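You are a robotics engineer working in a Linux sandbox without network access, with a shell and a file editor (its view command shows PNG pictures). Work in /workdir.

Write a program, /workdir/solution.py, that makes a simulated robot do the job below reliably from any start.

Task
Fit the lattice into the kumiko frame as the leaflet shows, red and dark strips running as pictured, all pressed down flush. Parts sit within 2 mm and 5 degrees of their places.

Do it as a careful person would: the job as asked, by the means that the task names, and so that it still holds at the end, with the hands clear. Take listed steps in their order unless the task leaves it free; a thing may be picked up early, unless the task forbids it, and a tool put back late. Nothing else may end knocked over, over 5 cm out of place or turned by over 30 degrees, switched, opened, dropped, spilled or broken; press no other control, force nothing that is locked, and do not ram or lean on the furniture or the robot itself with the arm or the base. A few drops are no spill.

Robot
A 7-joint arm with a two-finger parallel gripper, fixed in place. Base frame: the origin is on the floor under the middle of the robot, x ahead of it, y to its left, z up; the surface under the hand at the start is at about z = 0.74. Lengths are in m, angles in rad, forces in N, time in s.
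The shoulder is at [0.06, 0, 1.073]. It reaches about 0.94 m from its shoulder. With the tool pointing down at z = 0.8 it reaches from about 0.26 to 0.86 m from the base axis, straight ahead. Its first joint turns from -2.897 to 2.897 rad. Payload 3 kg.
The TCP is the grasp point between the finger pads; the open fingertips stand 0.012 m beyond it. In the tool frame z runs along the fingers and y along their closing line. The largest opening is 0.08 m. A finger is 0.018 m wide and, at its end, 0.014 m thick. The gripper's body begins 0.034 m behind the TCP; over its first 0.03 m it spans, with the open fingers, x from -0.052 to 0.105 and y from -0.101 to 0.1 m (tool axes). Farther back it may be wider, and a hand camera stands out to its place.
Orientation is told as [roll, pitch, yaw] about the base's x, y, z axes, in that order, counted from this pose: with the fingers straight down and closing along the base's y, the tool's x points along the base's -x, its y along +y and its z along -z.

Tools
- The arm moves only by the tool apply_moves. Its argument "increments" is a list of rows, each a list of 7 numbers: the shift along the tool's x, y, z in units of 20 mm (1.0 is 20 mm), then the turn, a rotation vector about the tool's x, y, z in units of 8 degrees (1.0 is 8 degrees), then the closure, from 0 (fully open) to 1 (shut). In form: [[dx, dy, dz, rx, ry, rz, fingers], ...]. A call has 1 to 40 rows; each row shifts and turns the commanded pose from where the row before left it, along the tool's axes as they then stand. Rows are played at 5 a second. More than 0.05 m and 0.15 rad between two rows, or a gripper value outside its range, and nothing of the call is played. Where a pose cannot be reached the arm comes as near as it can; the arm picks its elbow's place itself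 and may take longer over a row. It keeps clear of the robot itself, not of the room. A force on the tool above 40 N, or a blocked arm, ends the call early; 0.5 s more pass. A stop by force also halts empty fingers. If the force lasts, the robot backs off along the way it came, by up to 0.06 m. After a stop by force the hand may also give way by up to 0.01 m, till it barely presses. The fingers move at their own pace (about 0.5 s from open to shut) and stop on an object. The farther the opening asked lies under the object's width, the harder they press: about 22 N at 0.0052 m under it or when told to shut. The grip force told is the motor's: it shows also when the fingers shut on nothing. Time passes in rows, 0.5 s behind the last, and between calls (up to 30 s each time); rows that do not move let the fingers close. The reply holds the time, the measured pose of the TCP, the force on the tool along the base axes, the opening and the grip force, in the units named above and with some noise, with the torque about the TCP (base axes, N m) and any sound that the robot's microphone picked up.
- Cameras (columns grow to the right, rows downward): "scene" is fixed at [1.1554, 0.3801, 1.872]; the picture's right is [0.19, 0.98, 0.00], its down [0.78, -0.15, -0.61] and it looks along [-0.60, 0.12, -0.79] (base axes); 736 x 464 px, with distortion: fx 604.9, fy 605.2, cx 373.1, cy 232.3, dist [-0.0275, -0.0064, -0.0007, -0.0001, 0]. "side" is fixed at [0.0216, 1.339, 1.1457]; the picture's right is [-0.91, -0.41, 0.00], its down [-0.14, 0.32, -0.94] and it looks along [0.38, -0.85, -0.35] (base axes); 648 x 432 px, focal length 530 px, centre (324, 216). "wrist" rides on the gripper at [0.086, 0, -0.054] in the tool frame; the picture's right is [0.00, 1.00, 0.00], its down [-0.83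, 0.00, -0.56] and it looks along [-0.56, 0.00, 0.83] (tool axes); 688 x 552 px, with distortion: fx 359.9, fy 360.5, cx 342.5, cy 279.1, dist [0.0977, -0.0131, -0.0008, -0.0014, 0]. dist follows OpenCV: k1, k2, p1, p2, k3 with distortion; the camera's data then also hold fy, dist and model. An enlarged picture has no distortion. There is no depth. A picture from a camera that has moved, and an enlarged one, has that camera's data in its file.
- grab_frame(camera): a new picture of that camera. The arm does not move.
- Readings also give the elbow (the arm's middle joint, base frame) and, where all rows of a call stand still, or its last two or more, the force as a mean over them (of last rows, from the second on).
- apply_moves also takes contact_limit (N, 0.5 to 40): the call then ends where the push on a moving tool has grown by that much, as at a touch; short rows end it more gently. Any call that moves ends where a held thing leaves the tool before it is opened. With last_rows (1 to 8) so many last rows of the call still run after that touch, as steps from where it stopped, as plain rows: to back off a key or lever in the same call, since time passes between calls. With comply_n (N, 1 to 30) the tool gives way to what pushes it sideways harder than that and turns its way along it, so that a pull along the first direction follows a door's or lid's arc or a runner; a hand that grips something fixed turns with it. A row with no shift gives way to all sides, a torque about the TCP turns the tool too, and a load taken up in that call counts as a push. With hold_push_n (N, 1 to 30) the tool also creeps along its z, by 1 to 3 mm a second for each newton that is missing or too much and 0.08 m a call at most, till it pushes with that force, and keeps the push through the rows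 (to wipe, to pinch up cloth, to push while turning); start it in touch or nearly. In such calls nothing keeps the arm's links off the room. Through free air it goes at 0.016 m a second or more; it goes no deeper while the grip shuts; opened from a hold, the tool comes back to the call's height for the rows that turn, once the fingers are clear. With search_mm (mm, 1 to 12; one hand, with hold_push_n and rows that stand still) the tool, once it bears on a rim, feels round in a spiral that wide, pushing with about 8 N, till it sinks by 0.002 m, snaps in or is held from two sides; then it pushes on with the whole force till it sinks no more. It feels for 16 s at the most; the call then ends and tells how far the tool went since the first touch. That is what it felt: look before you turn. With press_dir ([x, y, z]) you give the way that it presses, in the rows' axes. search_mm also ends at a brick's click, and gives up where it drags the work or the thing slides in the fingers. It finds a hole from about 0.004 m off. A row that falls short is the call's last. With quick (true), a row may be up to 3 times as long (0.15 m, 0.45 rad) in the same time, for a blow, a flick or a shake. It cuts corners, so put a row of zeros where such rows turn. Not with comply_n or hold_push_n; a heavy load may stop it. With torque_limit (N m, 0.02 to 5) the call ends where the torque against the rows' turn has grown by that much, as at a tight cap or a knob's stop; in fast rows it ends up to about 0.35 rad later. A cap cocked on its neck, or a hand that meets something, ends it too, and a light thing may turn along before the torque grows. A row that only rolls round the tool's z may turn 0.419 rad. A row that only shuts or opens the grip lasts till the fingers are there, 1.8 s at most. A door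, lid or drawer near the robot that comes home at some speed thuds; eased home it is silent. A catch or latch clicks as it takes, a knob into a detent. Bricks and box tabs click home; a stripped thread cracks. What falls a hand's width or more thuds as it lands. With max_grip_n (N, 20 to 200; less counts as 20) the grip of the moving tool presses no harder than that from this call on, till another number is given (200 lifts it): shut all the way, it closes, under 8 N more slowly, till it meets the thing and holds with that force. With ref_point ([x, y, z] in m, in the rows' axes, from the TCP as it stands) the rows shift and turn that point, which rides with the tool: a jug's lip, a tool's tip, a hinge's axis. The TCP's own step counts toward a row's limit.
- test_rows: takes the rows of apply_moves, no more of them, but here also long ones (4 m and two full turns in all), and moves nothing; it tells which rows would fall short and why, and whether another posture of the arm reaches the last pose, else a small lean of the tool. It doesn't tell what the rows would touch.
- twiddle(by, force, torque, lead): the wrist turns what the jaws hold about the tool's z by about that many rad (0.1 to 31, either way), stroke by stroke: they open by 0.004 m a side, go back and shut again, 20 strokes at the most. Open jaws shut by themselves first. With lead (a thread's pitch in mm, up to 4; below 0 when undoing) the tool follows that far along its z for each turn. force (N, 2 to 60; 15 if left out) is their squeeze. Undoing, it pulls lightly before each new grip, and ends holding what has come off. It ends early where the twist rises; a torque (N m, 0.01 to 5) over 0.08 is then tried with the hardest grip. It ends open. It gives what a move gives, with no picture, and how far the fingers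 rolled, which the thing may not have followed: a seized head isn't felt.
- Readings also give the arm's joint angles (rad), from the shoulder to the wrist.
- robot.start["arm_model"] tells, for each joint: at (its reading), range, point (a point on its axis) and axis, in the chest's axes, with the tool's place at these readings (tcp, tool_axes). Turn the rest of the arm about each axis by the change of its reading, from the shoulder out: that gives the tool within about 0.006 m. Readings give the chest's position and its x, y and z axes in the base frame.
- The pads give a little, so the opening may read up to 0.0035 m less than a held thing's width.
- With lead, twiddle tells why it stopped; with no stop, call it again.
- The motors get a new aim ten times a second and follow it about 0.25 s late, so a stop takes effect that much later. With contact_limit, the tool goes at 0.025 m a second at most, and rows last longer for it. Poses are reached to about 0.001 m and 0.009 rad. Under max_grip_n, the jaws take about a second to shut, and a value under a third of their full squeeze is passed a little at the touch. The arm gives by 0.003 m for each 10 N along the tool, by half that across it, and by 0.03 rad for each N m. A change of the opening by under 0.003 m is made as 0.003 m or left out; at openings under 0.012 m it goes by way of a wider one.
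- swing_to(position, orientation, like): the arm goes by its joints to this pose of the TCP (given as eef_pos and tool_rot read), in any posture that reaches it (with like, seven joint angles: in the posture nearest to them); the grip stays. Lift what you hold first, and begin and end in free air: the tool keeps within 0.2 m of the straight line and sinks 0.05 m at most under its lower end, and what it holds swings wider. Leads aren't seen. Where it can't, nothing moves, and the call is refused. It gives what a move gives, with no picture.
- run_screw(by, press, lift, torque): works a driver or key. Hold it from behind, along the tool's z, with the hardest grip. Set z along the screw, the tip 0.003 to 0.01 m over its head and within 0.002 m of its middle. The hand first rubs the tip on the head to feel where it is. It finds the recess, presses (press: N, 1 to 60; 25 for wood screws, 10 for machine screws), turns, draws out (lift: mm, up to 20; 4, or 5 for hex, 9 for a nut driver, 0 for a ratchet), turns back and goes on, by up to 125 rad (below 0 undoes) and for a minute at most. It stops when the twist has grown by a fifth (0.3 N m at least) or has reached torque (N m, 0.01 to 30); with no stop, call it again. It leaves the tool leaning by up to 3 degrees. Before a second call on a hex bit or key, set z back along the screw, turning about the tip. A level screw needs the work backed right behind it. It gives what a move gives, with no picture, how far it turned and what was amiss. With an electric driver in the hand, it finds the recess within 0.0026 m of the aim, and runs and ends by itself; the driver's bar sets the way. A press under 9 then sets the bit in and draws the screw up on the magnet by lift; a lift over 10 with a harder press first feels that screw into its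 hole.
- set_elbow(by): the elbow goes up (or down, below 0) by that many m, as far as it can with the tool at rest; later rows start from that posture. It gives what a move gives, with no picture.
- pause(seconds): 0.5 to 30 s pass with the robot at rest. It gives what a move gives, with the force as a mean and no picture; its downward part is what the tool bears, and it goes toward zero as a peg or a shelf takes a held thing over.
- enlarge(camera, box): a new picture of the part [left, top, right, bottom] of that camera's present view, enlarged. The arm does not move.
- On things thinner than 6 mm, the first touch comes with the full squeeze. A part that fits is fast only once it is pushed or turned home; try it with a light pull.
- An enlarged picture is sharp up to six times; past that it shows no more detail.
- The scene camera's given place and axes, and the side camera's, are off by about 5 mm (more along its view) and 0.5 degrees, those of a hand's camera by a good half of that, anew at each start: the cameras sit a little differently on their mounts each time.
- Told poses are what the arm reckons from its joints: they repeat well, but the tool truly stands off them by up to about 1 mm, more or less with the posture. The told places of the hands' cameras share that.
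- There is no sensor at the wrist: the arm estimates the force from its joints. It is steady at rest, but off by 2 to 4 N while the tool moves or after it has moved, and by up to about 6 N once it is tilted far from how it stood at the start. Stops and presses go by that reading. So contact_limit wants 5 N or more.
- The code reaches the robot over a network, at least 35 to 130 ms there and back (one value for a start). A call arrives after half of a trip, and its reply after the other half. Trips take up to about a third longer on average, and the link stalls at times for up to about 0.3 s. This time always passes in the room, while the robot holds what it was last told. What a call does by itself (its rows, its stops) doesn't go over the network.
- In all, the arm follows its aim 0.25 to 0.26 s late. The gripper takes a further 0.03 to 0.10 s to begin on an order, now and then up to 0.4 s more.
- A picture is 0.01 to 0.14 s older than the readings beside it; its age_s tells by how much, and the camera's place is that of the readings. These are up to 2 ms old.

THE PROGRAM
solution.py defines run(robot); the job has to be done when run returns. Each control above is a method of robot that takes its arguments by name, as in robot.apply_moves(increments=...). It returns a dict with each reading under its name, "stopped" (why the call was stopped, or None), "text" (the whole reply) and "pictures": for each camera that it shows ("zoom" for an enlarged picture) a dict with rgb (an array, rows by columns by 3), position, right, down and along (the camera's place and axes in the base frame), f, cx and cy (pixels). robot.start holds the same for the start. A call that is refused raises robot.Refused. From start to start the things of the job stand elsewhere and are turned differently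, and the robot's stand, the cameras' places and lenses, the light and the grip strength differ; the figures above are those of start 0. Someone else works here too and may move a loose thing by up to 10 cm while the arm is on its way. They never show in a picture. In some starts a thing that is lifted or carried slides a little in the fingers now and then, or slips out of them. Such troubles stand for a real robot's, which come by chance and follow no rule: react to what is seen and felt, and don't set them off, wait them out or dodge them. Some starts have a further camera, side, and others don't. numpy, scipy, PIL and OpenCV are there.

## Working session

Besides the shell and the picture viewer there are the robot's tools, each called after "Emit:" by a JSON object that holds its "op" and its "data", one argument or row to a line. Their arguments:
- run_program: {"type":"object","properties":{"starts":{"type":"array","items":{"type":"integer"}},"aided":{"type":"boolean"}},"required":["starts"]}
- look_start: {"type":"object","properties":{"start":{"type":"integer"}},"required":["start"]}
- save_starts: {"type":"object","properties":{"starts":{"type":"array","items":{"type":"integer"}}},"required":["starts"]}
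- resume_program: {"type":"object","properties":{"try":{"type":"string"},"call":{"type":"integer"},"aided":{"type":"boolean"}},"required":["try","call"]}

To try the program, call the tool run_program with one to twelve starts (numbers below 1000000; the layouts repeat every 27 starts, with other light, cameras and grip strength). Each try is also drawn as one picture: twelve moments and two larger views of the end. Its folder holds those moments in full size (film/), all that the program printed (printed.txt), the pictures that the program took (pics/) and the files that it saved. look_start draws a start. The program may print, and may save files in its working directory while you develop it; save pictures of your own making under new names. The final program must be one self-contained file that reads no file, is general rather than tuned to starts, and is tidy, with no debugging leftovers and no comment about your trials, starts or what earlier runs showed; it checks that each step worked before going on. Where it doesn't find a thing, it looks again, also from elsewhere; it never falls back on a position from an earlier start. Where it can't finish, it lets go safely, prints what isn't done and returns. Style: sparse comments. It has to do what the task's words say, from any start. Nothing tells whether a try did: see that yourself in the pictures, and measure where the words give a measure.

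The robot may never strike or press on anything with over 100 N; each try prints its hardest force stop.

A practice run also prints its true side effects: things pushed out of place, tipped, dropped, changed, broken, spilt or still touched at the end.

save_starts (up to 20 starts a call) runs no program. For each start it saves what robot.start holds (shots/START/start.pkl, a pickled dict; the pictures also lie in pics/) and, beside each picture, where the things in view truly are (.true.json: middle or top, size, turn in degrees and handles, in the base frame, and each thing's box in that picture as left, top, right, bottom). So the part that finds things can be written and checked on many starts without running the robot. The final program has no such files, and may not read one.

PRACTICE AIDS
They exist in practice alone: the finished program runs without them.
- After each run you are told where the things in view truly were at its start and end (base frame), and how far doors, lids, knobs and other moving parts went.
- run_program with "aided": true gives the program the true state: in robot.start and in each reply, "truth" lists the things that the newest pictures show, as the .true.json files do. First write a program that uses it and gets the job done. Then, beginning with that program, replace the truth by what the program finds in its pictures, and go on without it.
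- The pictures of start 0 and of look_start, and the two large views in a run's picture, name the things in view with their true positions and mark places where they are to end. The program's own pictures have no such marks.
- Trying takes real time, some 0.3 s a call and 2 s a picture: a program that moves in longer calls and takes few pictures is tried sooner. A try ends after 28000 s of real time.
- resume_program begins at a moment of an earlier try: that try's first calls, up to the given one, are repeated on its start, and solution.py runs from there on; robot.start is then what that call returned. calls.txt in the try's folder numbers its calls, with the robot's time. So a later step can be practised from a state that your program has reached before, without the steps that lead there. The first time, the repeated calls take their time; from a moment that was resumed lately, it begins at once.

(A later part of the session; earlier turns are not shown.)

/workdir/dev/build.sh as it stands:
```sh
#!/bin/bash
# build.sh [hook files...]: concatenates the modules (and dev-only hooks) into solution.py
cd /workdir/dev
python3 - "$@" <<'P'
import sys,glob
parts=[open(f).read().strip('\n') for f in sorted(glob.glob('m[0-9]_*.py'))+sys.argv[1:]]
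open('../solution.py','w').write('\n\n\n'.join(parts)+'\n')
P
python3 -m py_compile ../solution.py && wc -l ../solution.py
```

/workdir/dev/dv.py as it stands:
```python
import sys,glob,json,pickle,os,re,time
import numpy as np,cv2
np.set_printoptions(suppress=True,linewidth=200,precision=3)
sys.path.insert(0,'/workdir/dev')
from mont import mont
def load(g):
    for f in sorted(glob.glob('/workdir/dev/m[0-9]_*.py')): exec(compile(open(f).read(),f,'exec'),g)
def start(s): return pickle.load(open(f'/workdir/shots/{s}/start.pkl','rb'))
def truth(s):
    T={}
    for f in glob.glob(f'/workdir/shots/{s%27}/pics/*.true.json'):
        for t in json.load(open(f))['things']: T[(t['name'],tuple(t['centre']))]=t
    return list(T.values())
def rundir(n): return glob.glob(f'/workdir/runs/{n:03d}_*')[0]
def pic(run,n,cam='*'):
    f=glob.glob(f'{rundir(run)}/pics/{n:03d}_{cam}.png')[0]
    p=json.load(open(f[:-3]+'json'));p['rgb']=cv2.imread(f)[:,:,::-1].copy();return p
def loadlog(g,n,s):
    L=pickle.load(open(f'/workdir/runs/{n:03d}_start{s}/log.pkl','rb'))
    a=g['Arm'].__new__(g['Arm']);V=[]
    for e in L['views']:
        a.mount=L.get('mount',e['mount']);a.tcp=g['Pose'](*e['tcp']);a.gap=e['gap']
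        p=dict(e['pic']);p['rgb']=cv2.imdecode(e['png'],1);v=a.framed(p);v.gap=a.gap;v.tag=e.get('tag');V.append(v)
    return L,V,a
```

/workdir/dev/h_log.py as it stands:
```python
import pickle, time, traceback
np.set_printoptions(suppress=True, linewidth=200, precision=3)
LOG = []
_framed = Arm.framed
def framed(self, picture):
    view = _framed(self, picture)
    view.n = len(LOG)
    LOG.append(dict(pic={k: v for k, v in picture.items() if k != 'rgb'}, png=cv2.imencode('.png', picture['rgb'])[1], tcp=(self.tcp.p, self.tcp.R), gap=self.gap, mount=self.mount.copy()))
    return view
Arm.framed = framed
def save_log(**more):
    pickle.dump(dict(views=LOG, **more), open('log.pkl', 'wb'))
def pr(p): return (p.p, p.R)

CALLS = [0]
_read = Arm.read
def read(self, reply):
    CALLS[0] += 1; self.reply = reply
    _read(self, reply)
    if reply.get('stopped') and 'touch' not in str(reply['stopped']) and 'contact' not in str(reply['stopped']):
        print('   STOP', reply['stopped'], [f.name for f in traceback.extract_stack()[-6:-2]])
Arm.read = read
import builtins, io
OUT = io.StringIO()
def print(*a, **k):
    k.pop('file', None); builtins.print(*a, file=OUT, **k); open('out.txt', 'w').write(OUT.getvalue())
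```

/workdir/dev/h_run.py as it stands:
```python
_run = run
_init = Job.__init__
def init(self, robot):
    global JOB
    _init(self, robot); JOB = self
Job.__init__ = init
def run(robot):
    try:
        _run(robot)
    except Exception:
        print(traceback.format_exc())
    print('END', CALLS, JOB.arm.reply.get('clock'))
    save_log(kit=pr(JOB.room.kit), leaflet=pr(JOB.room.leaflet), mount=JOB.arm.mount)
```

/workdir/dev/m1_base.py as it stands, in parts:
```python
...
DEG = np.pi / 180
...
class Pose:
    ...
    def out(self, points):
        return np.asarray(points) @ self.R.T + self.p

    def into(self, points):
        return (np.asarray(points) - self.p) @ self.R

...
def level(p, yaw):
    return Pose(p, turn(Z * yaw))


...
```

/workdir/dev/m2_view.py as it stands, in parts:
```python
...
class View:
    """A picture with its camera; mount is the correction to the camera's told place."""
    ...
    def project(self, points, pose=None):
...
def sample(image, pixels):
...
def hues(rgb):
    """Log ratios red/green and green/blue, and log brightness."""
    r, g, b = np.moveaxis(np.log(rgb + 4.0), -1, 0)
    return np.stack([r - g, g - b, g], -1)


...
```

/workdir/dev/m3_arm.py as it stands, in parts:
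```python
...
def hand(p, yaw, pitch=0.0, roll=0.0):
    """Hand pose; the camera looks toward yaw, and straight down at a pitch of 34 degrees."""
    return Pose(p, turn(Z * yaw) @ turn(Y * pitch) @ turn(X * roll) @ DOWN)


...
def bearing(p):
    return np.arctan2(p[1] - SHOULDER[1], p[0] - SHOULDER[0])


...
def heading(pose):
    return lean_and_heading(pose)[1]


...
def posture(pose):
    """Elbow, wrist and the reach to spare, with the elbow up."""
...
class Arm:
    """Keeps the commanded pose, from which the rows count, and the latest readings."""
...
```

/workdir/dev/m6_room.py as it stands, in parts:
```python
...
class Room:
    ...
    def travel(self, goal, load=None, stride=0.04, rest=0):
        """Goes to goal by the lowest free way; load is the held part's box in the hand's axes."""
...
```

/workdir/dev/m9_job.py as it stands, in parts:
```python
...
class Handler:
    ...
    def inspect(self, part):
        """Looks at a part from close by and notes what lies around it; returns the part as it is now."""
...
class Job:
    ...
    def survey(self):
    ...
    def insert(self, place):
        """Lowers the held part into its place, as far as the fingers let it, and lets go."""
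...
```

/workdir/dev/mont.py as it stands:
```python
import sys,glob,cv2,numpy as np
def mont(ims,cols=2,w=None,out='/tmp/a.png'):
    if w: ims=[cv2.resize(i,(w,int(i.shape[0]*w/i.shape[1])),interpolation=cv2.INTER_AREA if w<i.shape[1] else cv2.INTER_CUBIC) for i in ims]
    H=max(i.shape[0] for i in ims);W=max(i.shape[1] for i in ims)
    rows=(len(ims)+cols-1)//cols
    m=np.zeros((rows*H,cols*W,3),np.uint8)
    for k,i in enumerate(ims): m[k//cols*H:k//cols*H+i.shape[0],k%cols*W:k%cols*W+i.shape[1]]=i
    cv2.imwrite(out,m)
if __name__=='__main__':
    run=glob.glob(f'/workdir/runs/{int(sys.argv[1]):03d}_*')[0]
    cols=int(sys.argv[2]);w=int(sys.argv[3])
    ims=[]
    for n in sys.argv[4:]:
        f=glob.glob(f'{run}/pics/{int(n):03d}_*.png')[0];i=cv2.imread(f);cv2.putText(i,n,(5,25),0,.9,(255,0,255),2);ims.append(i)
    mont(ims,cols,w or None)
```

Emit:
{"op": "run_program", "data": {
  "starts": [19,16,2,12],
  "aided": true
}}

```text
start 19: the program ran to its end; ended at 1714 s after 1292 calls; force stops 0; side effects: none; picture: runs/018_start19/film.png
truly, at the start (base frame, m): long lattice bar middle [0.802, 0.037, 0.756], turned 78.0 degrees; short lattice bar middle [0.666, -0.303, 0.756], turned -16.0 degrees; long lattice bar middle [0.745, 0.14, 0.756], turned -91.0 degrees; short lattice bar middle [0.739, -0.446, 0.756], turned 74.0 degrees; red padauk strip middle [0.69, 0.075, 0.756], turned -86.0 degrees; dark walnut strip middle [0.557, -0.365, 0.756], turned 5.0 degrees; red padauk strip middle [0.666, 0.219, 0.756], turned 52.0 degrees; dark walnut strip middle [0.523, -0.427, 0.756], turned 65.0 degrees; red padauk strip middle [0.615, 0.229, 0.756], turned -101.0 degrees; dark walnut strip middle [0.533, -0.163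, 0.756], turned -92.0 degrees; red padauk strip middle [0.564, 0.05, 0.756], turned -169.0 degrees; dark walnut strip middle [0.666, -0.5, 0.756], turned -43.0 degrees; red padauk strip middle [0.632, 0.148, 0.756], turned 159.0 degrees; dark walnut strip middle [0.644, -0.392, 0.756], turned 163.0 degrees; oak kumiko frame middle [0.665, -0.115, 0.758], turned -90.0 degrees; kumiko kit board middle [0.675, -0.115, 0.748], turned -90.0 degrees
truly, at the end (base frame, m): long lattice bar middle [0.694, -0.116, 0.759], turned 90.0 degrees; short lattice bar middle [0.666, -0.088, 0.759], turned 0.0 degrees; long lattice bar middle [0.638, -0.116, 0.759], turned -90.0 degrees; short lattice bar middle [0.666, -0.143, 0.759], turned 0.0 degrees; red padauk strip middle [0.722, -0.06, 0.759], turned -135.0 degrees; dark walnut strip middle [0.557, -0.365, 0.756], turned 5.0 degrees; red padauk strip middle [0.722, -0.171, 0.759], turned -45.0 degrees; dark walnut strip middle [0.523, -0.427, 0.756], turned 65.0 degrees; red padauk strip middle [0.61, -0.171, 0.759], turned -135.0 degrees; dark walnut strip middle [0.533, -0.163, 0.756], turned -92.0 degrees; red padauk strip middle [0.61, -0.06, 0.759], turned 134.0 degrees; dark walnut strip middle [0.666, -0.5, 0.756], turned -43.0 degrees; red padauk strip middle [0.666, -0.116, 0.759], turned 135.0 degrees; dark walnut strip middle [0.644, -0.392, 0.756], turned 163.0 degrees; oak kumiko frame middle [0.666, -0.116, 0.758], turned -90.0 degrees; kumiko kit board middle [0.675, -0.115, 0.748], turned -90.0 degrees

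start 16: the program crashed; ended at 43 s after 16 calls; force stops 0; side effects: none; picture: runs/018_start16/film.png
truly, at the start (base frame, m): long lattice bar middle [0.837, 0.19, 0.756], turned -89.0 degrees; short lattice bar middle [0.832, -0.409, 0.756], turned -84.0 degrees; long lattice bar middle [0.795, 0.19, 0.756], turned -91.0 degrees; short lattice bar middle [0.788, -0.279, 0.756], turned 82.0 degrees; red padauk strip middle [0.898, 0.176, 0.749], turned 33.0 degrees; dark walnut strip middle [0.874, -0.296, 0.756], turned 105.0 degrees; red padauk strip middle [0.707, 0.09, 0.756], turned 80.0 degrees; dark walnut strip middle [0.685, -0.363, 0.756], turned 4.0 degrees; red padauk strip middle [0.633, 0.159, 0.756], turned 139.0 degrees; dark walnut strip middle [0.546, -0.35, 0.748], turned -137.0 degrees; red padauk strip middle [0.69, 0.334, 0.756], turned 10.0 degrees; dark walnut strip middle [0.67, -0.398, 0.756], turned 18.0 degrees; red padauk strip middle [0.568, 0.056, 0.756], turned -39.0 degrees; dark walnut strip middle [0.606, -0.268, 0.756], turned -64.0 degrees; oak kumiko frame middle [0.715, -0.065, 0.758], turned -90.0 degrees
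truly, at the end (base frame, m): long lattice bar middle [0.837, 0.19, 0.756], turned -89.0 degrees; short lattice bar middle [0.832, -0.409, 0.756], turned -84.0 degrees; long lattice bar middle [0.795, 0.19, 0.756], turned -91.0 degrees; short lattice bar middle [0.788, -0.279, 0.756], turned 82.0 degrees; red padauk strip middle [0.898, 0.176, 0.749], turned 33.0 degrees; dark walnut strip middle [0.874, -0.296, 0.756], turned 105.0 degrees; red padauk strip middle [0.707, 0.09, 0.756], turned 80.0 degrees; dark walnut strip middle [0.685, -0.363, 0.756], turned 4.0 degrees; red padauk strip middle [0.633, 0.159, 0.756], turned 139.0 degrees; dark walnut strip middle [0.546, -0.35, 0.748], turned -137.0 degrees; red padauk strip middle [0.69, 0.334, 0.756], turned 10.0 degrees; dark walnut strip middle [0.67, -0.398, 0.756], turned 18.0 degrees; red padauk strip middle [0.568, 0.056, 0.756], turned -39.0 degrees; dark walnut strip middle [0.606, -0.268, 0.756], turned -64.0 degrees
Traceback (most recent call last):
  File "solution.py", line 1692, in run
    save_log(kit=pr(JOB.room.kit), leaflet=pr(JOB.room.leaflet), mount=JOB.arm.mount)
                 ~~^^^^^^^^^^^^^^
  File "solution.py", line 1664, in pr
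    def pr(p): return (p.p, p.R)
                       ^^^
AttributeError: 'NoneType' object has no attribute 'p'

start 2: the program ran to its end; ended at 599 s after 415 calls; force stops 0; side effects: kumiko leaflet is still touched; picture: runs/018_start2/film.png
truly, at the start (base frame, m): long lattice bar middle [0.639, 0.158, 0.756], turned 136.0 degrees; short lattice bar middle [0.186, 0.524, 0.75], turned 156.0 degrees; long lattice bar middle [0.597, 0.14, 0.756], turned 136.0 degrees; short lattice bar middle [0.239, 0.638, 0.756], turned -8.0 degrees; red padauk strip middle [0.561, 0.255, 0.756], turned -146.0 degrees; dark walnut strip middle [0.462, 0.649, 0.756], turned 14.0 degrees; red padauk strip middle [0.723, 0.158, 0.756], turned -110.0 degrees; dark walnut strip middle [0.607, 0.549, 0.756], turned -42.0 degrees; red padauk strip middle [0.691, 0.368, 0.756], turned 68.0 degrees; dark walnut strip middle [0.655, 0.477, 0.756], turned -46.0 degrees; red padauk strip middle [0.856, 0.322, 0.756], turned 9.0 degrees; dark walnut strip middle [0.345, 0.703, 0.756], turned 151.0 degrees; red padauk strip middle [0.75, 0.329, 0.756], turned -107.0 degrees; dark walnut strip middle [0.453, 0.721, 0.756], turned -94.0 degrees; kumiko leaflet middle [0.327, 0.23, 0.873], turned 134.0 degrees; oak kumiko frame middle [0.544, 0.424, 0.758], turned 135.0 degrees
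truly, at the end (base frame, m): long lattice bar middle [0.565, 0.445, 0.759], turned 135.0 degrees; short lattice bar middle [0.186, 0.524, 0.75], turned 156.0 degrees; long lattice bar middle [0.327, 0.531, 0.756], turned 105.0 degrees; short lattice bar middle [0.239, 0.638, 0.756], turned -8.0 degrees; red padauk strip middle [0.561, 0.255, 0.756], turned -146.0 degrees; dark walnut strip middle [0.463, 0.649, 0.756], turned 15.0 degrees; red padauk strip middle [0.723, 0.158, 0.756], turned -110.0 degrees; dark walnut strip middle [0.607, 0.549, 0.756], turned -42.0 degrees; red padauk strip middle [0.691, 0.368, 0.756], turned 68.0 degrees; dark walnut strip middle [0.656, 0.477, 0.756], turned -46.0 degrees; red padauk strip middle [0.856, 0.322, 0.756], turned 9.0 degrees; dark walnut strip middle [0.345, 0.703, 0.756], turned 151.0 degrees; red padauk strip middle [0.75, 0.329, 0.756], turned -107.0 degrees; dark walnut strip middle [0.453, 0.721, 0.756], turned -94.0 degrees; kumiko leaflet middle [0.272, 0.219, 0.873], turned 126.0 degrees; kumiko kit board middle [0.537, 0.417, 0.748], turned 135.0 degrees

start 12: the program ran to its end; ended at 486 s after 324 calls; force stops 0; side effects: none; picture: runs/018_start12/film.png
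truly, at the start (base frame, m): long lattice bar middle [0.646, 0.083, 0.756], turned 170.0 degrees; short lattice bar middle [0.278, 0.518, 0.756], turned 134.0 degrees; long lattice bar middle [0.668, 0.187, 0.756], turned 134.0 degrees; short lattice bar middle [0.282, 0.578, 0.756], turned -29.0 degrees; red padauk strip middle [0.661, 0.272, 0.756], turned 139.0 degrees; dark walnut strip middle [0.369, 0.403, 0.756], turned 98.0 degrees; red padauk strip middle [0.668, 0.305, 0.756], turned 144.0 degrees; dark walnut strip middle [0.359, 0.709, 0.756], turned 118.0 degrees; red padauk strip middle [0.853, 0.173, 0.756], turned 12.0 degrees; dark walnut strip middle [0.285, 0.68, 0.756], turned 132.0 degrees; red padauk strip middle [0.842, 0.319, 0.756], turned -83.0 degrees; dark walnut strip middle [0.492, 0.662, 0.756], turned -61.0 degrees; red padauk strip middle [0.781, 0.216, 0.756], turned -54.0 degrees; dark walnut strip middle [0.374, 0.752, 0.756], turned -50.0 degrees; kumiko leaflet middle [0.345, 0.219, 0.873], turned 134.0 degrees; oak kumiko frame middle [0.544, 0.424, 0.758], turned 135.0 degrees
truly, at the end (base frame, m): long lattice bar middle [0.565, 0.444, 0.759], turned 135.0 degrees; short lattice bar middle [0.278, 0.518, 0.756], turned 134.0 degrees; long lattice bar middle [0.648, 0.19, 0.756], turned 135.0 degrees; short lattice bar middle [0.282, 0.578, 0.756], turned -29.0 degrees; red padauk strip middle [0.661, 0.272, 0.756], turned 139.0 degrees; dark walnut strip middle [0.369, 0.403, 0.756], turned 98.0 degrees; red padauk strip middle [0.668, 0.305, 0.756], turned 144.0 degrees; dark walnut strip middle [0.359, 0.709, 0.756], turned 118.0 degrees; red padauk strip middle [0.853, 0.173, 0.756], turned 12.0 degrees; dark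 walnut strip middle [0.285, 0.68, 0.756], turned 132.0 degrees; red padauk strip middle [0.842, 0.319, 0.756], turned -83.0 degrees; dark walnut strip middle [0.492, 0.662, 0.756], turned -61.0 degrees; red padauk strip middle [0.781, 0.216, 0.756], turned -54.0 degrees; dark walnut strip middle [0.374, 0.752, 0.756], turned -50.0 degrees; kumiko kit board middle [0.537, 0.417, 0.748], turned 135.0 degrees; oak kumiko frame middle [0.545, 0.425, 0.758], turned 135.0 degrees
```

```bash
cd /workdir; for f in runs/018*/out.txt; do echo "== $f"; grep -c insert $f; grep -v "^   press 15 -\?0\.[0-6]\|^  inspect.*tilt [0-2] q 0.[6-9]\|^   shows\|^  rest.*q 0.[7-9]. 0.[5-9]\|^  insert.*force 10 swing -\?[01] " $f | cut -c1-170 | head -40; done
```

```text
== runs/018_start12/out.txt
21
survey [2, 3, 5, 6] leaflet [ -4. 190. -26.] 12
   STOP stopped in row 7: the force on the tool changed by as much as was asked; the commanded pose now lies on the row's line, as far along as the tool got ['fill', 'ins
   STOP stopped in row 15: the force on the tool changed by as much as was asked; the commanded pose now lies on the row's line, as far along as the tool got ['build', 'f
   STOP stopped in row 14: the force on the tool changed by as much as was asked; the commanded pose now lies on the row's line, as far along as the tool got ['build', 'f
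   STOP stopped in row 14: the force on the tool changed by as much as was asked; the commanded pose now lies on the row's line, as far along as the tool got ['build', 'f
Trying again: the long bar is not seen in its place. [43] 18
   STOP stopped in row 14: the arm was blocked; the commanded pose is now the measured one ['survey', 'view', 'travel', 'go']
Trying again: stopped on the way: stopped in row 14: the arm was blocked; the commanded pose is now the measured one. [52] 25
survey [1, 3, 5, 4] leaflet [ -3. 193. -26.] 33
  inspect short bar [-262.   78.   -9.] tilt 180 q 0.80 36
Trying again: no long bar is in sight. [64] 36
survey [1, 3, 5, 5] leaflet [ -5. 195. -26.] 44
  inspect short bar [-262.   78.  -10.] tilt 180 q 0.75 47
Trying again: no long bar is in sight. [76] 47
survey [1, 3, 5, 5] leaflet [ -0. 202. -26.] 55
  shove long bar [28. -1. -0.]
Trying again: no long bar is in sight. [95] 62
survey [1, 3, 5, 5] leaflet [ -0. 200. -26.] 70
   STOP stopped in row 9: the force on the tool changed by as much as was asked; the commanded pose now lies on the row's line, as far along as the tool got ['fill', 'ins
   STOP stopped in row 7: the force on the tool changed by as much as was asked; the commanded pose now lies on the row's line, as far along as the tool got ['build', 'fi
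   STOP stopped in row 10: the force on the tool changed by as much as was asked; the commanded pose now lies on the row's line, as far along as the tool got ['fill', 'in
   STOP stopped in row 5: the force on the tool changed by as much as was asked; the commanded pose now lies on the row's line, as far along as the tool got ['build', 'fi
   STOP stopped in row 10: the force on the tool changed by as much as was asked; the commanded pose now lies on the row's line, as far along as the tool got ['fill', 'in
   STOP stopped in row 6: the force on the tool changed by as much as was asked; the commanded pose now lies on the row's line, as far along as the tool got ['build', 'fi
Trying again: the long bar does not go in. [152] 80
   STOP stopped in row 9: the force on the tool changed by as much as was asked; the commanded pose now lies on the row's line, as far along as the tool got ['fill', 'put
survey [2, 2, 5, 5] leaflet [ -0. 202. -26.] 88
   STOP stopped in row 9: the force on the tool changed by as much as was asked; the commanded pose now lies on the row's line, as far along as the tool got ['fill', 'ins
   STOP stopped in row 6: the force on the tool changed by as much as was asked; the commanded pose now lies on the row's line, as far along as the tool got ['build', 'fi
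   STOP stopped in row 10: the force on the tool changed by as much as was asked; the commanded pose now lies on the row's line, as far along as the tool got ['fill', 'in
   STOP stopped in row 7: the force on the tool changed by as much as was asked; the commanded pose now lies on the row's line, as far along as the tool got ['build', 'fi
   STOP stopped in row 10: the force on the tool changed by as much as was asked; the commanded pose now lies on the row's line, as far along as the tool got ['fill', 'in
   STOP stopped in row 6: the force on the tool changed by as much as was asked; the commanded pose now lies on the row's line, as far along as the tool got ['build', 'fi
Trying again: the long bar does not go in. [215] 101
Not done (a long bar could not be fitted); still to fit: long bar, long bar, short bar, short bar, red strip, red strip, red strip, red strip, red strip, dark strip, dark
   STOP stopped in row 9: the force on the tool changed by as much as was asked; the commanded pose now lies on the row's line, as far along as the tool got ['run', 'put_
END [223] 485.8
== runs/018_start16/out.txt
0
Not done (the frame is not in view); still to fit: long bar, long bar, short bar, short bar, red strip, red strip, red strip, red strip, red strip, dark strip, dark strip
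END [10] 42.9
== runs/018_start19/out.txt
89
survey [2, 2, 5, 5] leaflet [  1. 188. -27.] 12
   STOP stopped in row 9: the force on the tool changed by as much as was asked; the commanded pose now lies on the row's line, as far along as the tool got ['fill', 'ins
   STOP stopped in row 15: the force on the tool changed by as much as was asked; the commanded pose now lies on the row's line, as far along as the tool got ['build', 'f
   STOP stopped in row 14: the force on the tool changed by as much as was asked; the commanded pose now lies on the row's line, as far along as the tool got ['build', 'f
   STOP stopped in row 14: the force on the tool changed by as much as was asked; the commanded pose now lies on the row's line, as far along as the tool got ['build', 'f
  stage long bar [1.    1.    0.    0.    0.314 0.   ]
   STOP stopped in row 9: the force on the tool changed by as much as was asked; the commanded pose now lies on the row's line, as far along as the tool got ['<lambda>', 
   STOP stopped in row 8: the force on the tool changed by as much as was asked; the commanded pose now lies on the row's line, as far along as the tool got ['fill', 'ins
   STOP stopped in row 15: the force on the tool changed by as much as was asked; the commanded pose now lies on the row's line, as far along as the tool got ['build', 'f
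   STOP stopped in row 14: the force on the tool changed by as much as was asked; the commanded pose now lies on the row's line, as far along as the tool got ['build', 'f
   STOP stopped in row 14: the force on the tool changed by as much as was asked; the commanded pose now lies on the row's line, as far along as the tool got ['build', 'f
   STOP stopped in row 8: the force on the tool changed by as much as was asked; the commanded pose now lies on the row's line, as far along as the tool got ['fill', 'ins
   STOP stopped in row 15: the force on the tool changed by as much as was asked; the commanded pose now lies on the row's line, as far along as the tool got ['build', 'f
   STOP stopped in row 14: the force on the tool changed by as much as was asked; the commanded pose now lies on the row's line, as far along as the tool got ['build', 'f
   STOP stopped in row 14: the force on the tool changed by as much as was asked; the commanded pose now lies on the row's line, as far along as the tool got ['build', 'f
  stage short bar [1.    1.    0.    0.    0.157 0.   ]
  inspect long bar [278.  61. -11.] tilt 179 q 0.81 44
Trying again: no short bar is in sight. [148] 44
survey [0, 1, 4, 6] leaflet [  5. 190. -27.] 53
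   STOP stopped in row 8: the force on the tool changed by as much as was asked; the commanded pose now lies on the row's line, as far along as the tool got ['fill', 'ins
   STOP stopped in row 15: the force on the tool changed by as much as was asked; the commanded pose now lies on the row's line, as far along as the tool got ['build', 'f
   STOP stopped in row 14: the force on the tool changed by as much as was asked; the commanded pose now lies on the row's line, as far along as the tool got ['build', 'f
   STOP stopped in row 14: the force on the tool changed by as much as was asked; the commanded pose now lies on the row's line, as far along as the tool got ['build', 'f
   STOP stopped in row 9: the force on the tool changed by as much as was asked; the commanded pose now lies on the row's line, as far along as the tool got ['fill', 'ins
   STOP stopped in row 14: the force on the tool changed by as much as was asked; the commanded pose now lies on the row's line, as far along as the tool got ['build', 'f
Trying again: the red strip is not seen in its place. [225] 67
survey [0, 0, 5, 5] leaflet [ -2. 188. -27.] 75
   STOP stopped in row 6: the force on the tool changed by as much as was asked; the commanded pose now lies on the row's line, as far along as the tool got ['fill', 'ins
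  rest 79 q 1.00 0.84 [-0.9  0.2  0.1] [ 0.  -0.1 -0. ] 0.0047
   STOP stopped in row 6: the force on the tool changed by as much as was asked; the commanded pose now lies on the row's line, as far along as the tool got ['build', 'fi
   STOP stopped in row 10: the force on the tool changed by as much as was asked; the commanded pose now lies on the row's line, as far along as the tool got ['fill', 'in
   STOP stopped in row 6: the force on the tool changed by as much as was asked; the commanded pose now lies on the row's line, as far along as the tool got ['build', 'fi
   STOP stopped in row 9: the force on the tool changed by as much as was asked; the commanded pose now lies on the row's line, as far along as the tool got ['fill', 'ins
   STOP stopped in row 7: the force on the tool changed by as much as was asked; the commanded pose now lies on the row's line, as far along as the tool got ['build', 'fi
Trying again: the red strip does not go in. [280] 88
   STOP stopped in row 9: the force on the tool changed by as much as was asked; the commanded pose now lies on the row's line, as far along as the tool got ['fill', 'put
   STOP stopped in row 14: the force on the tool changed by as much as was asked; the commanded pose now lies on the row's line, as far along as the tool got ['build', 'f
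   STOP stopped in row 9: the force on the tool changed by as much as was asked; the commanded pose now lies on the row's line, as far along as the tool got ['fill', 'ins
   STOP stopped in row 15: the force on the tool changed by as much as was asked; the commanded pose now lies on the row's line, as far along as the tool got ['build', 'f
   STOP stopped in row 14: the force on the tool changed by as much as was asked; the commanded pose now lies on the row's line, as far along as the tool got ['build', 'f
== runs/018_start2/out.txt
29
survey [2, 2, 5, 5] leaflet [ 16. 196. -27.] 12
   STOP stopped in row 8: the force on the tool changed by as much as was asked; the commanded pose now lies on the row's line, as far along as the tool got ['fill', 'ins
   STOP stopped in row 14: the force on the tool changed by as much as was asked; the commanded pose now lies on the row's line, as far along as the tool got ['build', 'f
   STOP stopped in row 14: the force on the tool changed by as much as was asked; the commanded pose now lies on the row's line, as far along as the tool got ['build', 'f
Trying again: the long bar is not seen in its place. [45] 18
survey [2, 2, 5, 5] leaflet [-17. 235. -27.] 26
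  inspect short bar [-13. -28.  -7.] tilt 180 q 0.84 29
   STOP stopped in row 9: the force on the tool changed by as much as was asked; the commanded pose now lies on the row's line, as far along as the tool got ['fill', 'ins
   STOP stopped in row 6: the force on the tool changed by as much as was asked; the commanded pose now lies on the row's line, as far along as the tool got ['build', 'fi
   STOP stopped in row 9: the force on the tool changed by as much as was asked; the commanded pose now lies on the row's line, as far along as the tool got ['fill', 'ins
   STOP stopped in row 6: the force on the tool changed by as much as was asked; the commanded pose now lies on the row's line, as far along as the tool got ['build', 'fi
   STOP stopped in row 10: the force on the tool changed by as much as was asked; the commanded pose now lies on the row's line, as far along as the tool got ['fill', 'in
   STOP stopped in row 7: the force on the tool changed by as much as was asked; the commanded pose now lies on the row's line, as far along as the tool got ['build', 'fi
Trying again: the long bar does not go in. [108] 39
   STOP stopped in row 9: the force on the tool changed by as much as was asked; the commanded pose now lies on the row's line, as far along as the tool got ['fill', 'put
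survey [1, 3, 5, 4] leaflet [-18. 249. -27.] 47
   STOP stopped in row 9: the force on the tool changed by as much as was asked; the commanded pose now lies on the row's line, as far along as the tool got ['fill', 'ins
   STOP stopped in row 6: the force on the tool changed by as much as was asked; the commanded pose now lies on the row's line, as far along as the tool got ['build', 'fi
   STOP stopped in row 10: the force on the tool changed by as much as was asked; the commanded pose now lies on the row's line, as far along as the tool got ['fill', 'in
   STOP stopped in row 6: the force on the tool changed by as much as was asked; the commanded pose now lies on the row's line, as far along as the tool got ['build', 'fi
   STOP stopped in row 10: the force on the tool changed by as much as was asked; the commanded pose now lies on the row's line, as far along as the tool got ['fill', 'in
   STOP stopped in row 8: the force on the tool changed by as much as was asked; the commanded pose now lies on the row's line, as far along as the tool got ['build', 'fi
Trying again: the long bar does not go in. [180] 57
   STOP stopped in row 9: the force on the tool changed by as much as was asked; the commanded pose now lies on the row's line, as far along as the tool got ['fill', 'put
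survey [1, 3, 5, 5] leaflet [-17. 251. -27.] 65
  inspect long bar [209.  90. -11.] tilt 3 q 0.82 68
   STOP stopped in row 8: the force on the tool changed by as much as was asked; the commanded pose now lies on the row's line, as far along as the tool got ['fill', 'ins
   STOP stopped in row 6: the force on the tool changed by as much as was asked; the commanded pose now lies on the row's line, as far along as the tool got ['build', 'fi
   STOP stopped in row 10: the force on the tool changed by as much as was asked; the commanded pose now lies on the row's line, as far along as the tool got ['fill', 'in
   STOP stopped in row 6: the force on the tool changed by as much as was asked; the commanded pose now lies on the row's line, as far along as the tool got ['build', 'fi
   STOP stopped in row 10: the force on the tool changed by as much as was asked; the commanded pose now lies on the row's line, as far along as the tool got ['fill', 'in
   STOP stopped in row 7: the force on the tool changed by as much as was asked; the commanded pose now lies on the row's line, as far along as the tool got ['build', 'fi
Trying again: the long bar does not go in. [246] 75
   STOP stopped in row 9: the force on the tool changed by as much as was asked; the commanded pose now lies on the row's line, as far along as the tool got ['fill', 'put
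survey [1, 3, 5, 4] leaflet [-18. 249. -27.] 83
  inspect short bar [204.  93. -11.] tilt 180 q 0.84 86
Trying again: no long bar is in sight. [265] 86
survey [1, 3, 5, 4] leaflet [-18. 249. -27.] 94
  inspect short bar [204.  93. -11.] tilt 180 q 0.85 97
Trying again: no long bar is in sight. [277] 97
```

```bash
cd /workdir/dev
sed -i "s/if reply.get('stopped') and 'touch' not in str(reply\['stopped'\]) and 'contact' not in str(reply\['stopped'\]):/if reply.get('stopped') and 'as much as was asked' not in reply['stopped']:/; s/print('   STOP', reply\['stopped'\],/print('   STOP', reply['stopped'][:60],/" h_log.py
cat >> h_log.py <<'E'
TRACK = []
_read2 = Arm.read
def read2(self, reply):
    _read2(self, reply); TRACK.append((self.tcp.p, self.tcp.R, reply.get('elbow'), reply.get('joint_angles', reply.get('joint angles')), self.force, len(LOG)))
Arm.read = read2
E
sed -i 's/save_log(kit=pr(JOB.room.kit), leaflet=pr(JOB.room.leaflet), mount=JOB.arm.mount)/save_log(kit=pr(JOB.room.kit or Pose()), leaflet=pr(JOB.room.leaflet or Pose()), mount=JOB.arm.mount, track=TRACK)/' h_run.py
cat > rep.sh <<'E'
#!/bin/bash
# rep.sh RUN [lines]: unusual lines of each try
for f in /workdir/runs/$1*/out.txt; do echo "== $(basename $(dirname $f)) inserts $(grep -c '^  insert' $f)"
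grep -v "as much as was asked\|^   press 15 -\?0\.[0-7]\|^  inspect.*tilt [0-3] q 0.[6-9]\|^   shows\|^  rest.*q \(0.[7-9].\|1.00\) 0.[5-9]\|^  insert.* -\?[0-8]\.[0-9]* *\] force .0 swing -\?[012] " $f | cut -c1-130 | head -${2:-25}; done
E
chmod +x rep.sh; grep -h shows ../runs/018*/out.txt | cut -c4-80 | head -24; python3 -c "
import pickle;print([k for k in pickle.load(open('/workdir/shots/0/start.pkl','rb'))])"; rm -f /tmp/a.png; python3 - <<'E'
import sys; sys.path.insert(0,'/workdir/dev')
from dv import *
load(globals())
ims=[]
for s,i in ((12,17),(2,17),(19,66)):
    L,V,a=loadlog(globals(),18,s);ims.append(V[i].rgb[:,:,::-1])
ims+=[cv2.imread(f) for f in sorted(glob.glob('/workdir/runs/018_start16/pics/*.png'))[:3]]
print(sorted(os.listdir('/workdir/runs/018_start16/pics'))[:8])
mont(ims,3,460)
E
```

```text
shows long bar [[106 106]] pale [ 0.2  0.5 -0.2]
shows long bar [[104 106]] pale [-0.   0.1 -0. ]
shows short bar [[96 98]] pale [ 0.  -0.5 -0.1]
shows short bar [[98 98]] pale [ 0.5 -0.6  0. ]
shows red strip [[40 44]] red [-0.1  0.1  0. ]
shows red strip [[41 44]] red [0.1 0.5 0. ]
shows red strip [[40 44]] red [0.2 0.6 0.1]
shows red strip [[40 44]] red [0.4 0.9 0.2]
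shows red strip [[40 44]] red [0.  1.  0.1]
shows red strip [[40 44]] red [0.  1.2 0.1]
shows red strip [[38 44]] red [0.1 0.3 0. ]
shows red strip [[39 44]] red [ 0.3  0.4 -0. ]
['stopped', 'text', 'clock', 'eef_pos', 'tool_rot', 'force', 'wrist_torque', 'finger_gap', 'gripper_force', 'joint angles', 'elbow', 'chest position', 'chest axes', 'pictures', 'arm_model']
['000_scene.json', '000_scene.png', '000_side.json', '000_side.png', '000_wrist.json', '000_wrist.png', '003_scene.json', '003_scene.png']
```

View /tmp/a.png

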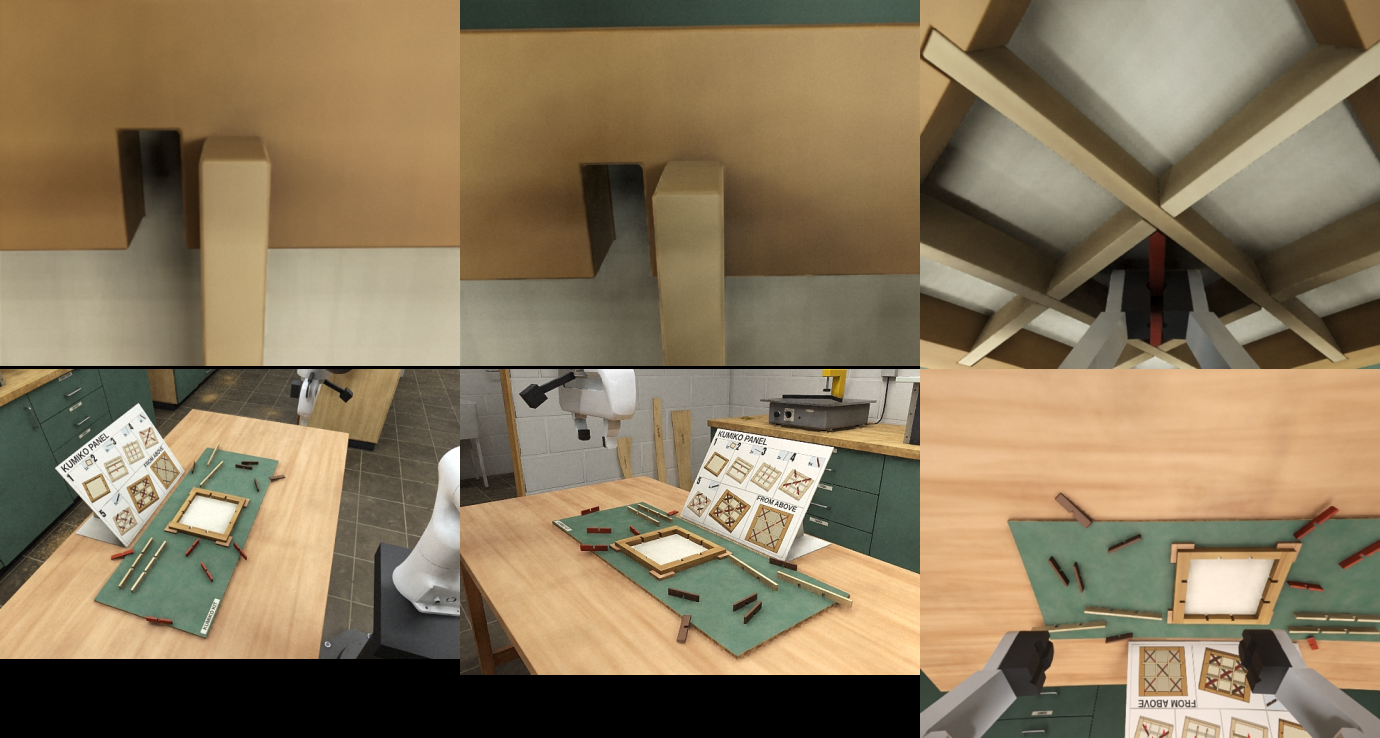

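```bash
cd /workdir/dev; python3 - <<'E'
import sys; sys.path.insert(0,'/workdir/dev')
from dv import *
load(globals())
for s in (0,2,4,12,16,17,19,20):
    st=start(s);print(s,st['eef_pos'],st['tool_rot'],st['joint angles'],st['elbow'])
L,V,a=loadlog(globals(),18,12)
kit=Pose(*L['kit'])
for i in range(17,26): 
    t=V[i].tcp;e,w,sp=posture(t);print(i,np.round(kit.into(t.p)*1e3),'wind %.2f'%(heading(t)-bearing(t.p)),'pitch %.0f'%(np.arccos(-t.R[2,2])/DEG),'elbow',np.round(kit.into(e)*1e3),'wrist',np.round(kit.into(w)*1e3))
E
rm -f /tmp/a.png; python3 - <<'E'
import sys; sys.path.insert(0,'/workdir/dev')
from dv import *
print(sorted(os.listdir('/workdir/runs/018_start16/pics'))[6::2],os.listdir('/workdir/runs/018_start12/film'))
ims=[cv2.imread(f) for f in sorted(glob.glob('/workdir/runs/018_start16/pics/*.png'))[3:6]]
ims+=[cv2.imread(f) for f in sorted(glob.glob('/workdir/runs/018_start12/film/*.png'))[2:5]]
mont(ims,3,460)
E
```

```text
0 [0.2214, 0.3378, 1.0346] [0.0, 0.0, 0.0] [1.103, -0.494, 0.021, 2.665, 0.012, 0.97, 1.115] [0.0238, -0.0681, 1.39]
2 [0.4, 0.1437, 1.0367] [0.0, 0.0, 0.0] [0.375, -0.515, 0.024, 2.676, 0.014, 0.983, 0.387] [-0.0191, -0.0291, 1.389]
4 [0.4743, -0.0102, 1.0221] [-0.002, -0.002, 0.0] [-0.005, -0.342, -0.019, 2.571, -0.01, 0.911, -0.017] [0.0322, -0.0011, 1.3978]
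12 [0.3463, 0.3405, 1.0697] [0.0, 0.002, 0.0] [0.871, -0.305, 0.002, 2.405, 0.002, 1.042, 0.871] [0.049, -0.012, 1.3991]
16 [0.4626, -0.2236, 1.0792] [0.002, 0.0, 0.004] [0.241, -0.351, -0.696, 2.335, -0.25, 1.094, -0.312] [0.0251, -0.0631, 1.3909]
17 [0.4096, -0.0823, 1.085] [0.002, 0.0, -0.002] [-0.206, -0.606, -0.024, 2.613, -0.014, 1.134, -0.218] [-0.0501, 0.0211, 1.3801]
19 [0.4378, -0.1546, 1.0216] [0.0, 0.002, 0.0] [-0.061, -0.38, -0.323, 2.587, -0.148, 0.923, -0.272] [0.014, -0.023, 1.395]
20 [0.489, -0.1918, 1.0425] [0.0, 0.0, -0.002] [0.382, -0.279, -0.773, 2.367, -0.23, 0.99, -0.243] [0.0541, -0.065, 1.3929]
17 [-17. -20.  21.] wind 1.65 pitch 0 elbow [ 16. 367. 480.] wrist [-10.  67. 228.]
18 [449.  -9. 216.] wind 2.06 pitch 23 elbow [197. 427. 492.] wrist [423. 119. 399.]
19 [320. 136. 206.] wind 2.11 pitch 34 elbow [112. 536. 606.] wrist [296. 264. 389.]
20 [205. -16. 229.] wind 2.37 pitch 12 elbow [ 93. 453. 566.] wrist [192. 102. 420.]
21 [ 20. 137. 206.] wind 2.65 pitch 34 elbow [ 32. 579. 626.] wrist [ -3. 271. 385.]
22 [-134.  -14.  228.] wind 2.88 pitch 12 elbow [ -8. 457. 571.] wrist [-97. 109. 413.]
23 [-280.  138.  205.] wind 3.18 pitch 34 elbow [-27. 490. 588.] wrist [-161.  177.  392.]
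24 [-384.    6.  227.] wind 3.20 pitch 12 elbow [-102.  431.  512.] wrist [-313.  115.  411.]
25 [448.  -9. 218.] wind 2.05 pitch 23 elbow [197. 426. 492.] wrist [422. 117. 402.]
['003_scene.json', '006_wrist.json', '008_wrist.json', '011_wrist.json', '014_wrist.json', '017_wrist.json', '020_wrist.json'] ['02_59s.png', '06_171s.png', '08_274s.png', '04_102s.png', '07_220s.png', '09_322s.png', '00_0s.png', '05_130s.png', '10_399s.png', '01_22s.png', '11_486s.png', '03_77s.png']
```

View /tmp/a.png

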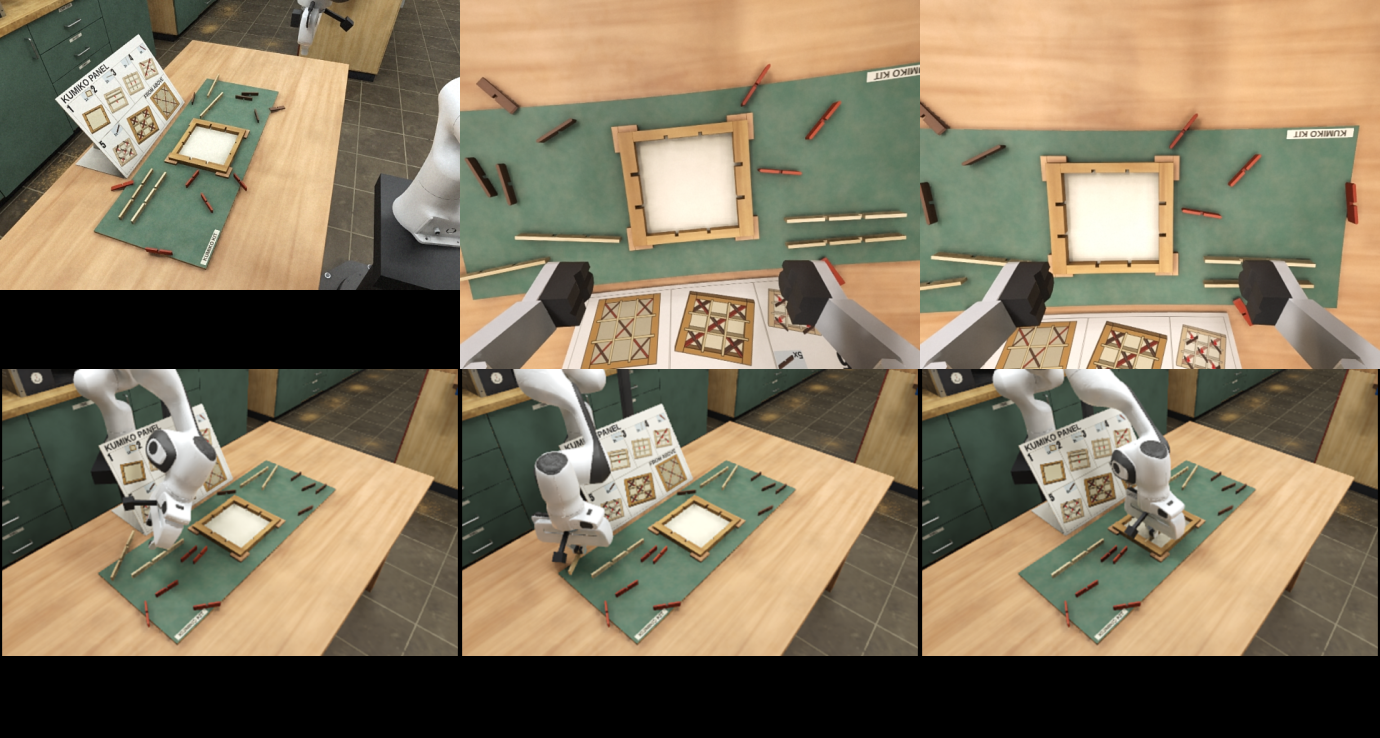

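```bash
cd /workdir/dev; sed -i "s/reply.get('joint_angles', reply.get('joint angles'))/reply.get('joint angles')/" h_log.py; python3 - <<'E'
import sys; sys.path.insert(0,'/workdir/dev')
from dv import *
load(globals())
p=json.load(open('/workdir/runs/018_start16/pics/006_wrist.json'));p['rgb']=cv2.imread('/workdir/runs/018_start16/pics/006_wrist.png')[:,:,::-1].copy();v=View(p)
kit=level((.715,-.065,.767),-np.pi/2)
for n,q in (('paper',[0,0,-.015]),('oak',[.093,0,0]),('mat',[.135,0,-.018])): print(n,hues(sample(v.smooth,v.project(kit.out([q])))),sample(v.smooth,v.project(kit.out([q]))))
print(start(0)['arm_model'])
E
cat > h_arm.py <<'E'
def run(robot):
    job = Job(robot); room, arm = job.room, job.arm
    _play = Arm.play
    def play(self, poses, **o):
        return all(_play(self, poses[i:i + 3], **o) for i in range(0, len(poses), 3))
    try:
        job.survey()
        room.travel(hand(room.kit.out([-.017, -.02, .021]), bearing(room.kit.p) + 1.65))
        Arm.play = play
        job.survey()
    except Exception:
        print(traceback.format_exc())
    save_log(kit=pr(room.kit), leaflet=pr(room.leaflet), mount=arm.mount, track=TRACK)
E
./build.sh h_log.py h_arm.py
```

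```text
paper [[0.04  0.08  5.515]] [[254.458 244.405 225.292]]
oak [[0.284 0.432 4.987]] [[190.673 142.483  91.142]]
mat [[-0.135  0.197  4.861]] [[108.865 125.183 102.071]]
{'at': [1.10375, -0.49393, 0.02112, 2.66442, 0.01187, 0.9711, 1.11474], 'range': [[-2.86234, 2.86234], [-1.72788, 1.72788], [-2.86234, 2.86234], [0.10472, 3.03687], [-2.86234, 2.86234], [-0.57596, 3.12414], [-3.64774, 2.07694]], 'point': [[0.06, 0.0, 0.0], [0.06, 0.0, 0.0], [-0.0075, -0.1338, 0.2782], [0.0237, -0.0682, 0.3173], [0.1826, 0.2588, 0.1687], [0.1826, 0.2588, 0.1687], [0.2213, 0.3379, 0.0617]], 'axis': [[0.0, 0.0, 1.0], [-0.8929, 0.4502, 0.0], [-0.2135, -0.4234, 0.8804], [-0.9011, 0.4335, -0.01], [0.363, 0.7415, -0.5643], [-0.8982, 0.4396, -0.0002], [0.0002, 0.0, -1.0]], 'slides': [False, False, False, False, False, False, False], 'tcp': [0.2214, 0.3379, -0.0383], 'tool_axes': [[-1.0, -0.001, -0.0002], [-0.001, 1.0, 0.0], [0.0002, 0.0, -1.0]]}
1697 ../solution.py
```

Emit:
{"op": "run_program", "data": {
  "starts": [2],
  "aided": true
}}

```text
start 2: the program ran to its end; ended at 81 s after 62 calls; force stops 0; side effects: none; picture: runs/019_start2/film.png
truly, at the start (base frame, m): long lattice bar middle [0.639, 0.158, 0.756], turned 136.0 degrees; short lattice bar middle [0.186, 0.524, 0.75], turned 156.0 degrees; long lattice bar middle [0.597, 0.14, 0.756], turned 136.0 degrees; short lattice bar middle [0.239, 0.638, 0.756], turned -8.0 degrees; red padauk strip middle [0.561, 0.255, 0.756], turned -146.0 degrees; dark walnut strip middle [0.462, 0.649, 0.756], turned 14.0 degrees; red padauk strip middle [0.723, 0.158, 0.756], turned -110.0 degrees; dark walnut strip middle [0.607, 0.549, 0.756], turned -42.0 degrees; red padauk strip middle [0.691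, 0.368, 0.756], turned 68.0 degrees; dark walnut strip middle [0.655, 0.477, 0.756], turned -46.0 degrees; red padauk strip middle [0.856, 0.322, 0.756], turned 9.0 degrees; dark walnut strip middle [0.345, 0.703, 0.756], turned 151.0 degrees; red padauk strip middle [0.75, 0.329, 0.756], turned -107.0 degrees; dark walnut strip middle [0.453, 0.721, 0.756], turned -94.0 degrees; kumiko leaflet middle [0.327, 0.23, 0.873], turned 134.0 degrees; oak kumiko frame middle [0.544, 0.424, 0.758], turned 135.0 degrees
truly, at the end (base frame, m): long lattice bar middle [0.639, 0.158, 0.756], turned 136.0 degrees; short lattice bar middle [0.186, 0.524, 0.75], turned 156.0 degrees; long lattice bar middle [0.597, 0.14, 0.756], turned 136.0 degrees; short lattice bar middle [0.239, 0.638, 0.756], turned -8.0 degrees; red padauk strip middle [0.561, 0.255, 0.756], turned -146.0 degrees; dark walnut strip middle [0.462, 0.649, 0.756], turned 14.0 degrees; red padauk strip middle [0.723, 0.158, 0.756], turned -110.0 degrees; dark walnut strip middle [0.607, 0.549, 0.756], turned -42.0 degrees; red padauk strip middle [0.691, 0.368, 0.756], turned 68.0 degrees; dark walnut strip middle [0.655, 0.477, 0.756], turned -46.0 degrees; red padauk strip middle [0.856, 0.322, 0.756], turned 9.0 degrees; dark walnut strip middle [0.345, 0.703, 0.756], turned 151.0 degrees; red padauk strip middle [0.75, 0.329, 0.756], turned -107.0 degrees; dark walnut strip middle [0.453, 0.721, 0.756], turned -94.0 degrees; oak kumiko frame middle [0.544, 0.424, 0.758], turned 135.0 degrees; kumiko kit board middle [0.537, 0.417, 0.748], turned 135.0 degrees
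```

```bash
cd /workdir/dev; cat ../runs/019*/out.txt | cut -c1-150; python3 - <<'E'
import sys; sys.path.insert(0,'/workdir/dev')
from dv import *
load(globals())
L,V,a=loadlog(globals(),19,2);kit=Pose(*L['kit'])
for p,R,el,q,F,n in L['track'][12::2]:
    t=Pose(p,R);e,w,sp=posture(t);print(n,np.round(kit.into(p)*1e3),'w%.1f'%(heading(t)-bearing(t.p)),'p%.0f'%(np.arccos(-t.R[2,2])/DEG),'del',np.round((el-e)@kit.R*1e3),np.round(q,1),'F%.0f'%np.linalg.norm(F))
E
```

```text
survey [2, 2, 5, 6] leaflet [ 16. 196. -27.] 12
survey [2, 2, 5, 5] leaflet [ 20. 198. -27.] 20
9 [193. 114. 207.] w2.2 p34 del [-17.  -6.  -1.] [ 0.3  0.1  0.8  2.3 -1.   0.6 -1.4] F1
11 [443.  93. 207.] w1.9 p34 del [-57. -57. -16.] [ 0.9  0.6  0.7  1.7 -1.1  1.2 -1.2] F2
12 [-87. -27.  68.] w1.8 p5 del [-86.  17. -19.] [ 0.1  0.8  0.6  1.7 -0.6  0.9 -1.4] F1
12 [-294.  -51.  180.] w2.0 p18 del [-46.  18.  -9.] [ 0.1  0.8  0.4  1.3 -0.7  1.1 -1.7] F2
13 [-291.   38.  217.] w2.1 p23 del [-45.  19.  -6.] [-0.1  0.5  0.5  1.7 -0.7  0.9 -1.6] F1
14 [-177.   11.  217.] w1.9 p23 del [-50.  11.  -7.] [ 0.1  0.5  0.5  1.8 -0.7  1.  -1.4] F2
14 [-112.  -78.  216.] w1.8 p23 del [-54.   4. -10.] [ 0.3  0.7  0.5  1.4 -0.8  1.2 -1.4] F1
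15 [ 33.  75. 217.] w1.6 p23 del [-37.  -4.  -3.] [ 0.3  0.2  0.6  2.1 -0.6  1.  -1.1] F1
16 [131.  23. 217.] w1.4 p23 del [-65. -19. -11.] [ 0.4  0.5  0.7  1.8 -0.7  1.2 -1. ] F1
16 [228. -79. 216.] w1.3 p23 del [-43. -19. -13.] [ 0.8  0.9  0.6  1.  -0.8  1.6 -1. ] F1
17 [358. 100. 216.] w1.1 p23 del [-64. -50. -16.] [ 0.8  0.6  0.8  1.6 -0.7  1.4 -0.6] F1
18 [383.  70. 216.] w1.3 p21 del [-66. -53. -20.] [ 0.8  0.7  0.8  1.5 -0.8  1.4 -0.9] F2
18 [432.  10. 217.] w1.9 p21 del [-66. -54. -24.] [ 0.9  0.8  0.8  1.4 -1.   1.2 -1.4] F2
19 [347.   7. 176.] w2.2 p26 del [-84. -50. -24.] [ 0.7  0.7  0.8  1.7 -1.1  1.  -1.5] F1
19 [147.  44.  94.] w2.5 p32 del [-73. -10. -10.] [ 0.4  0.5  0.6  2.1 -1.5  0.6 -1.3] F1
```

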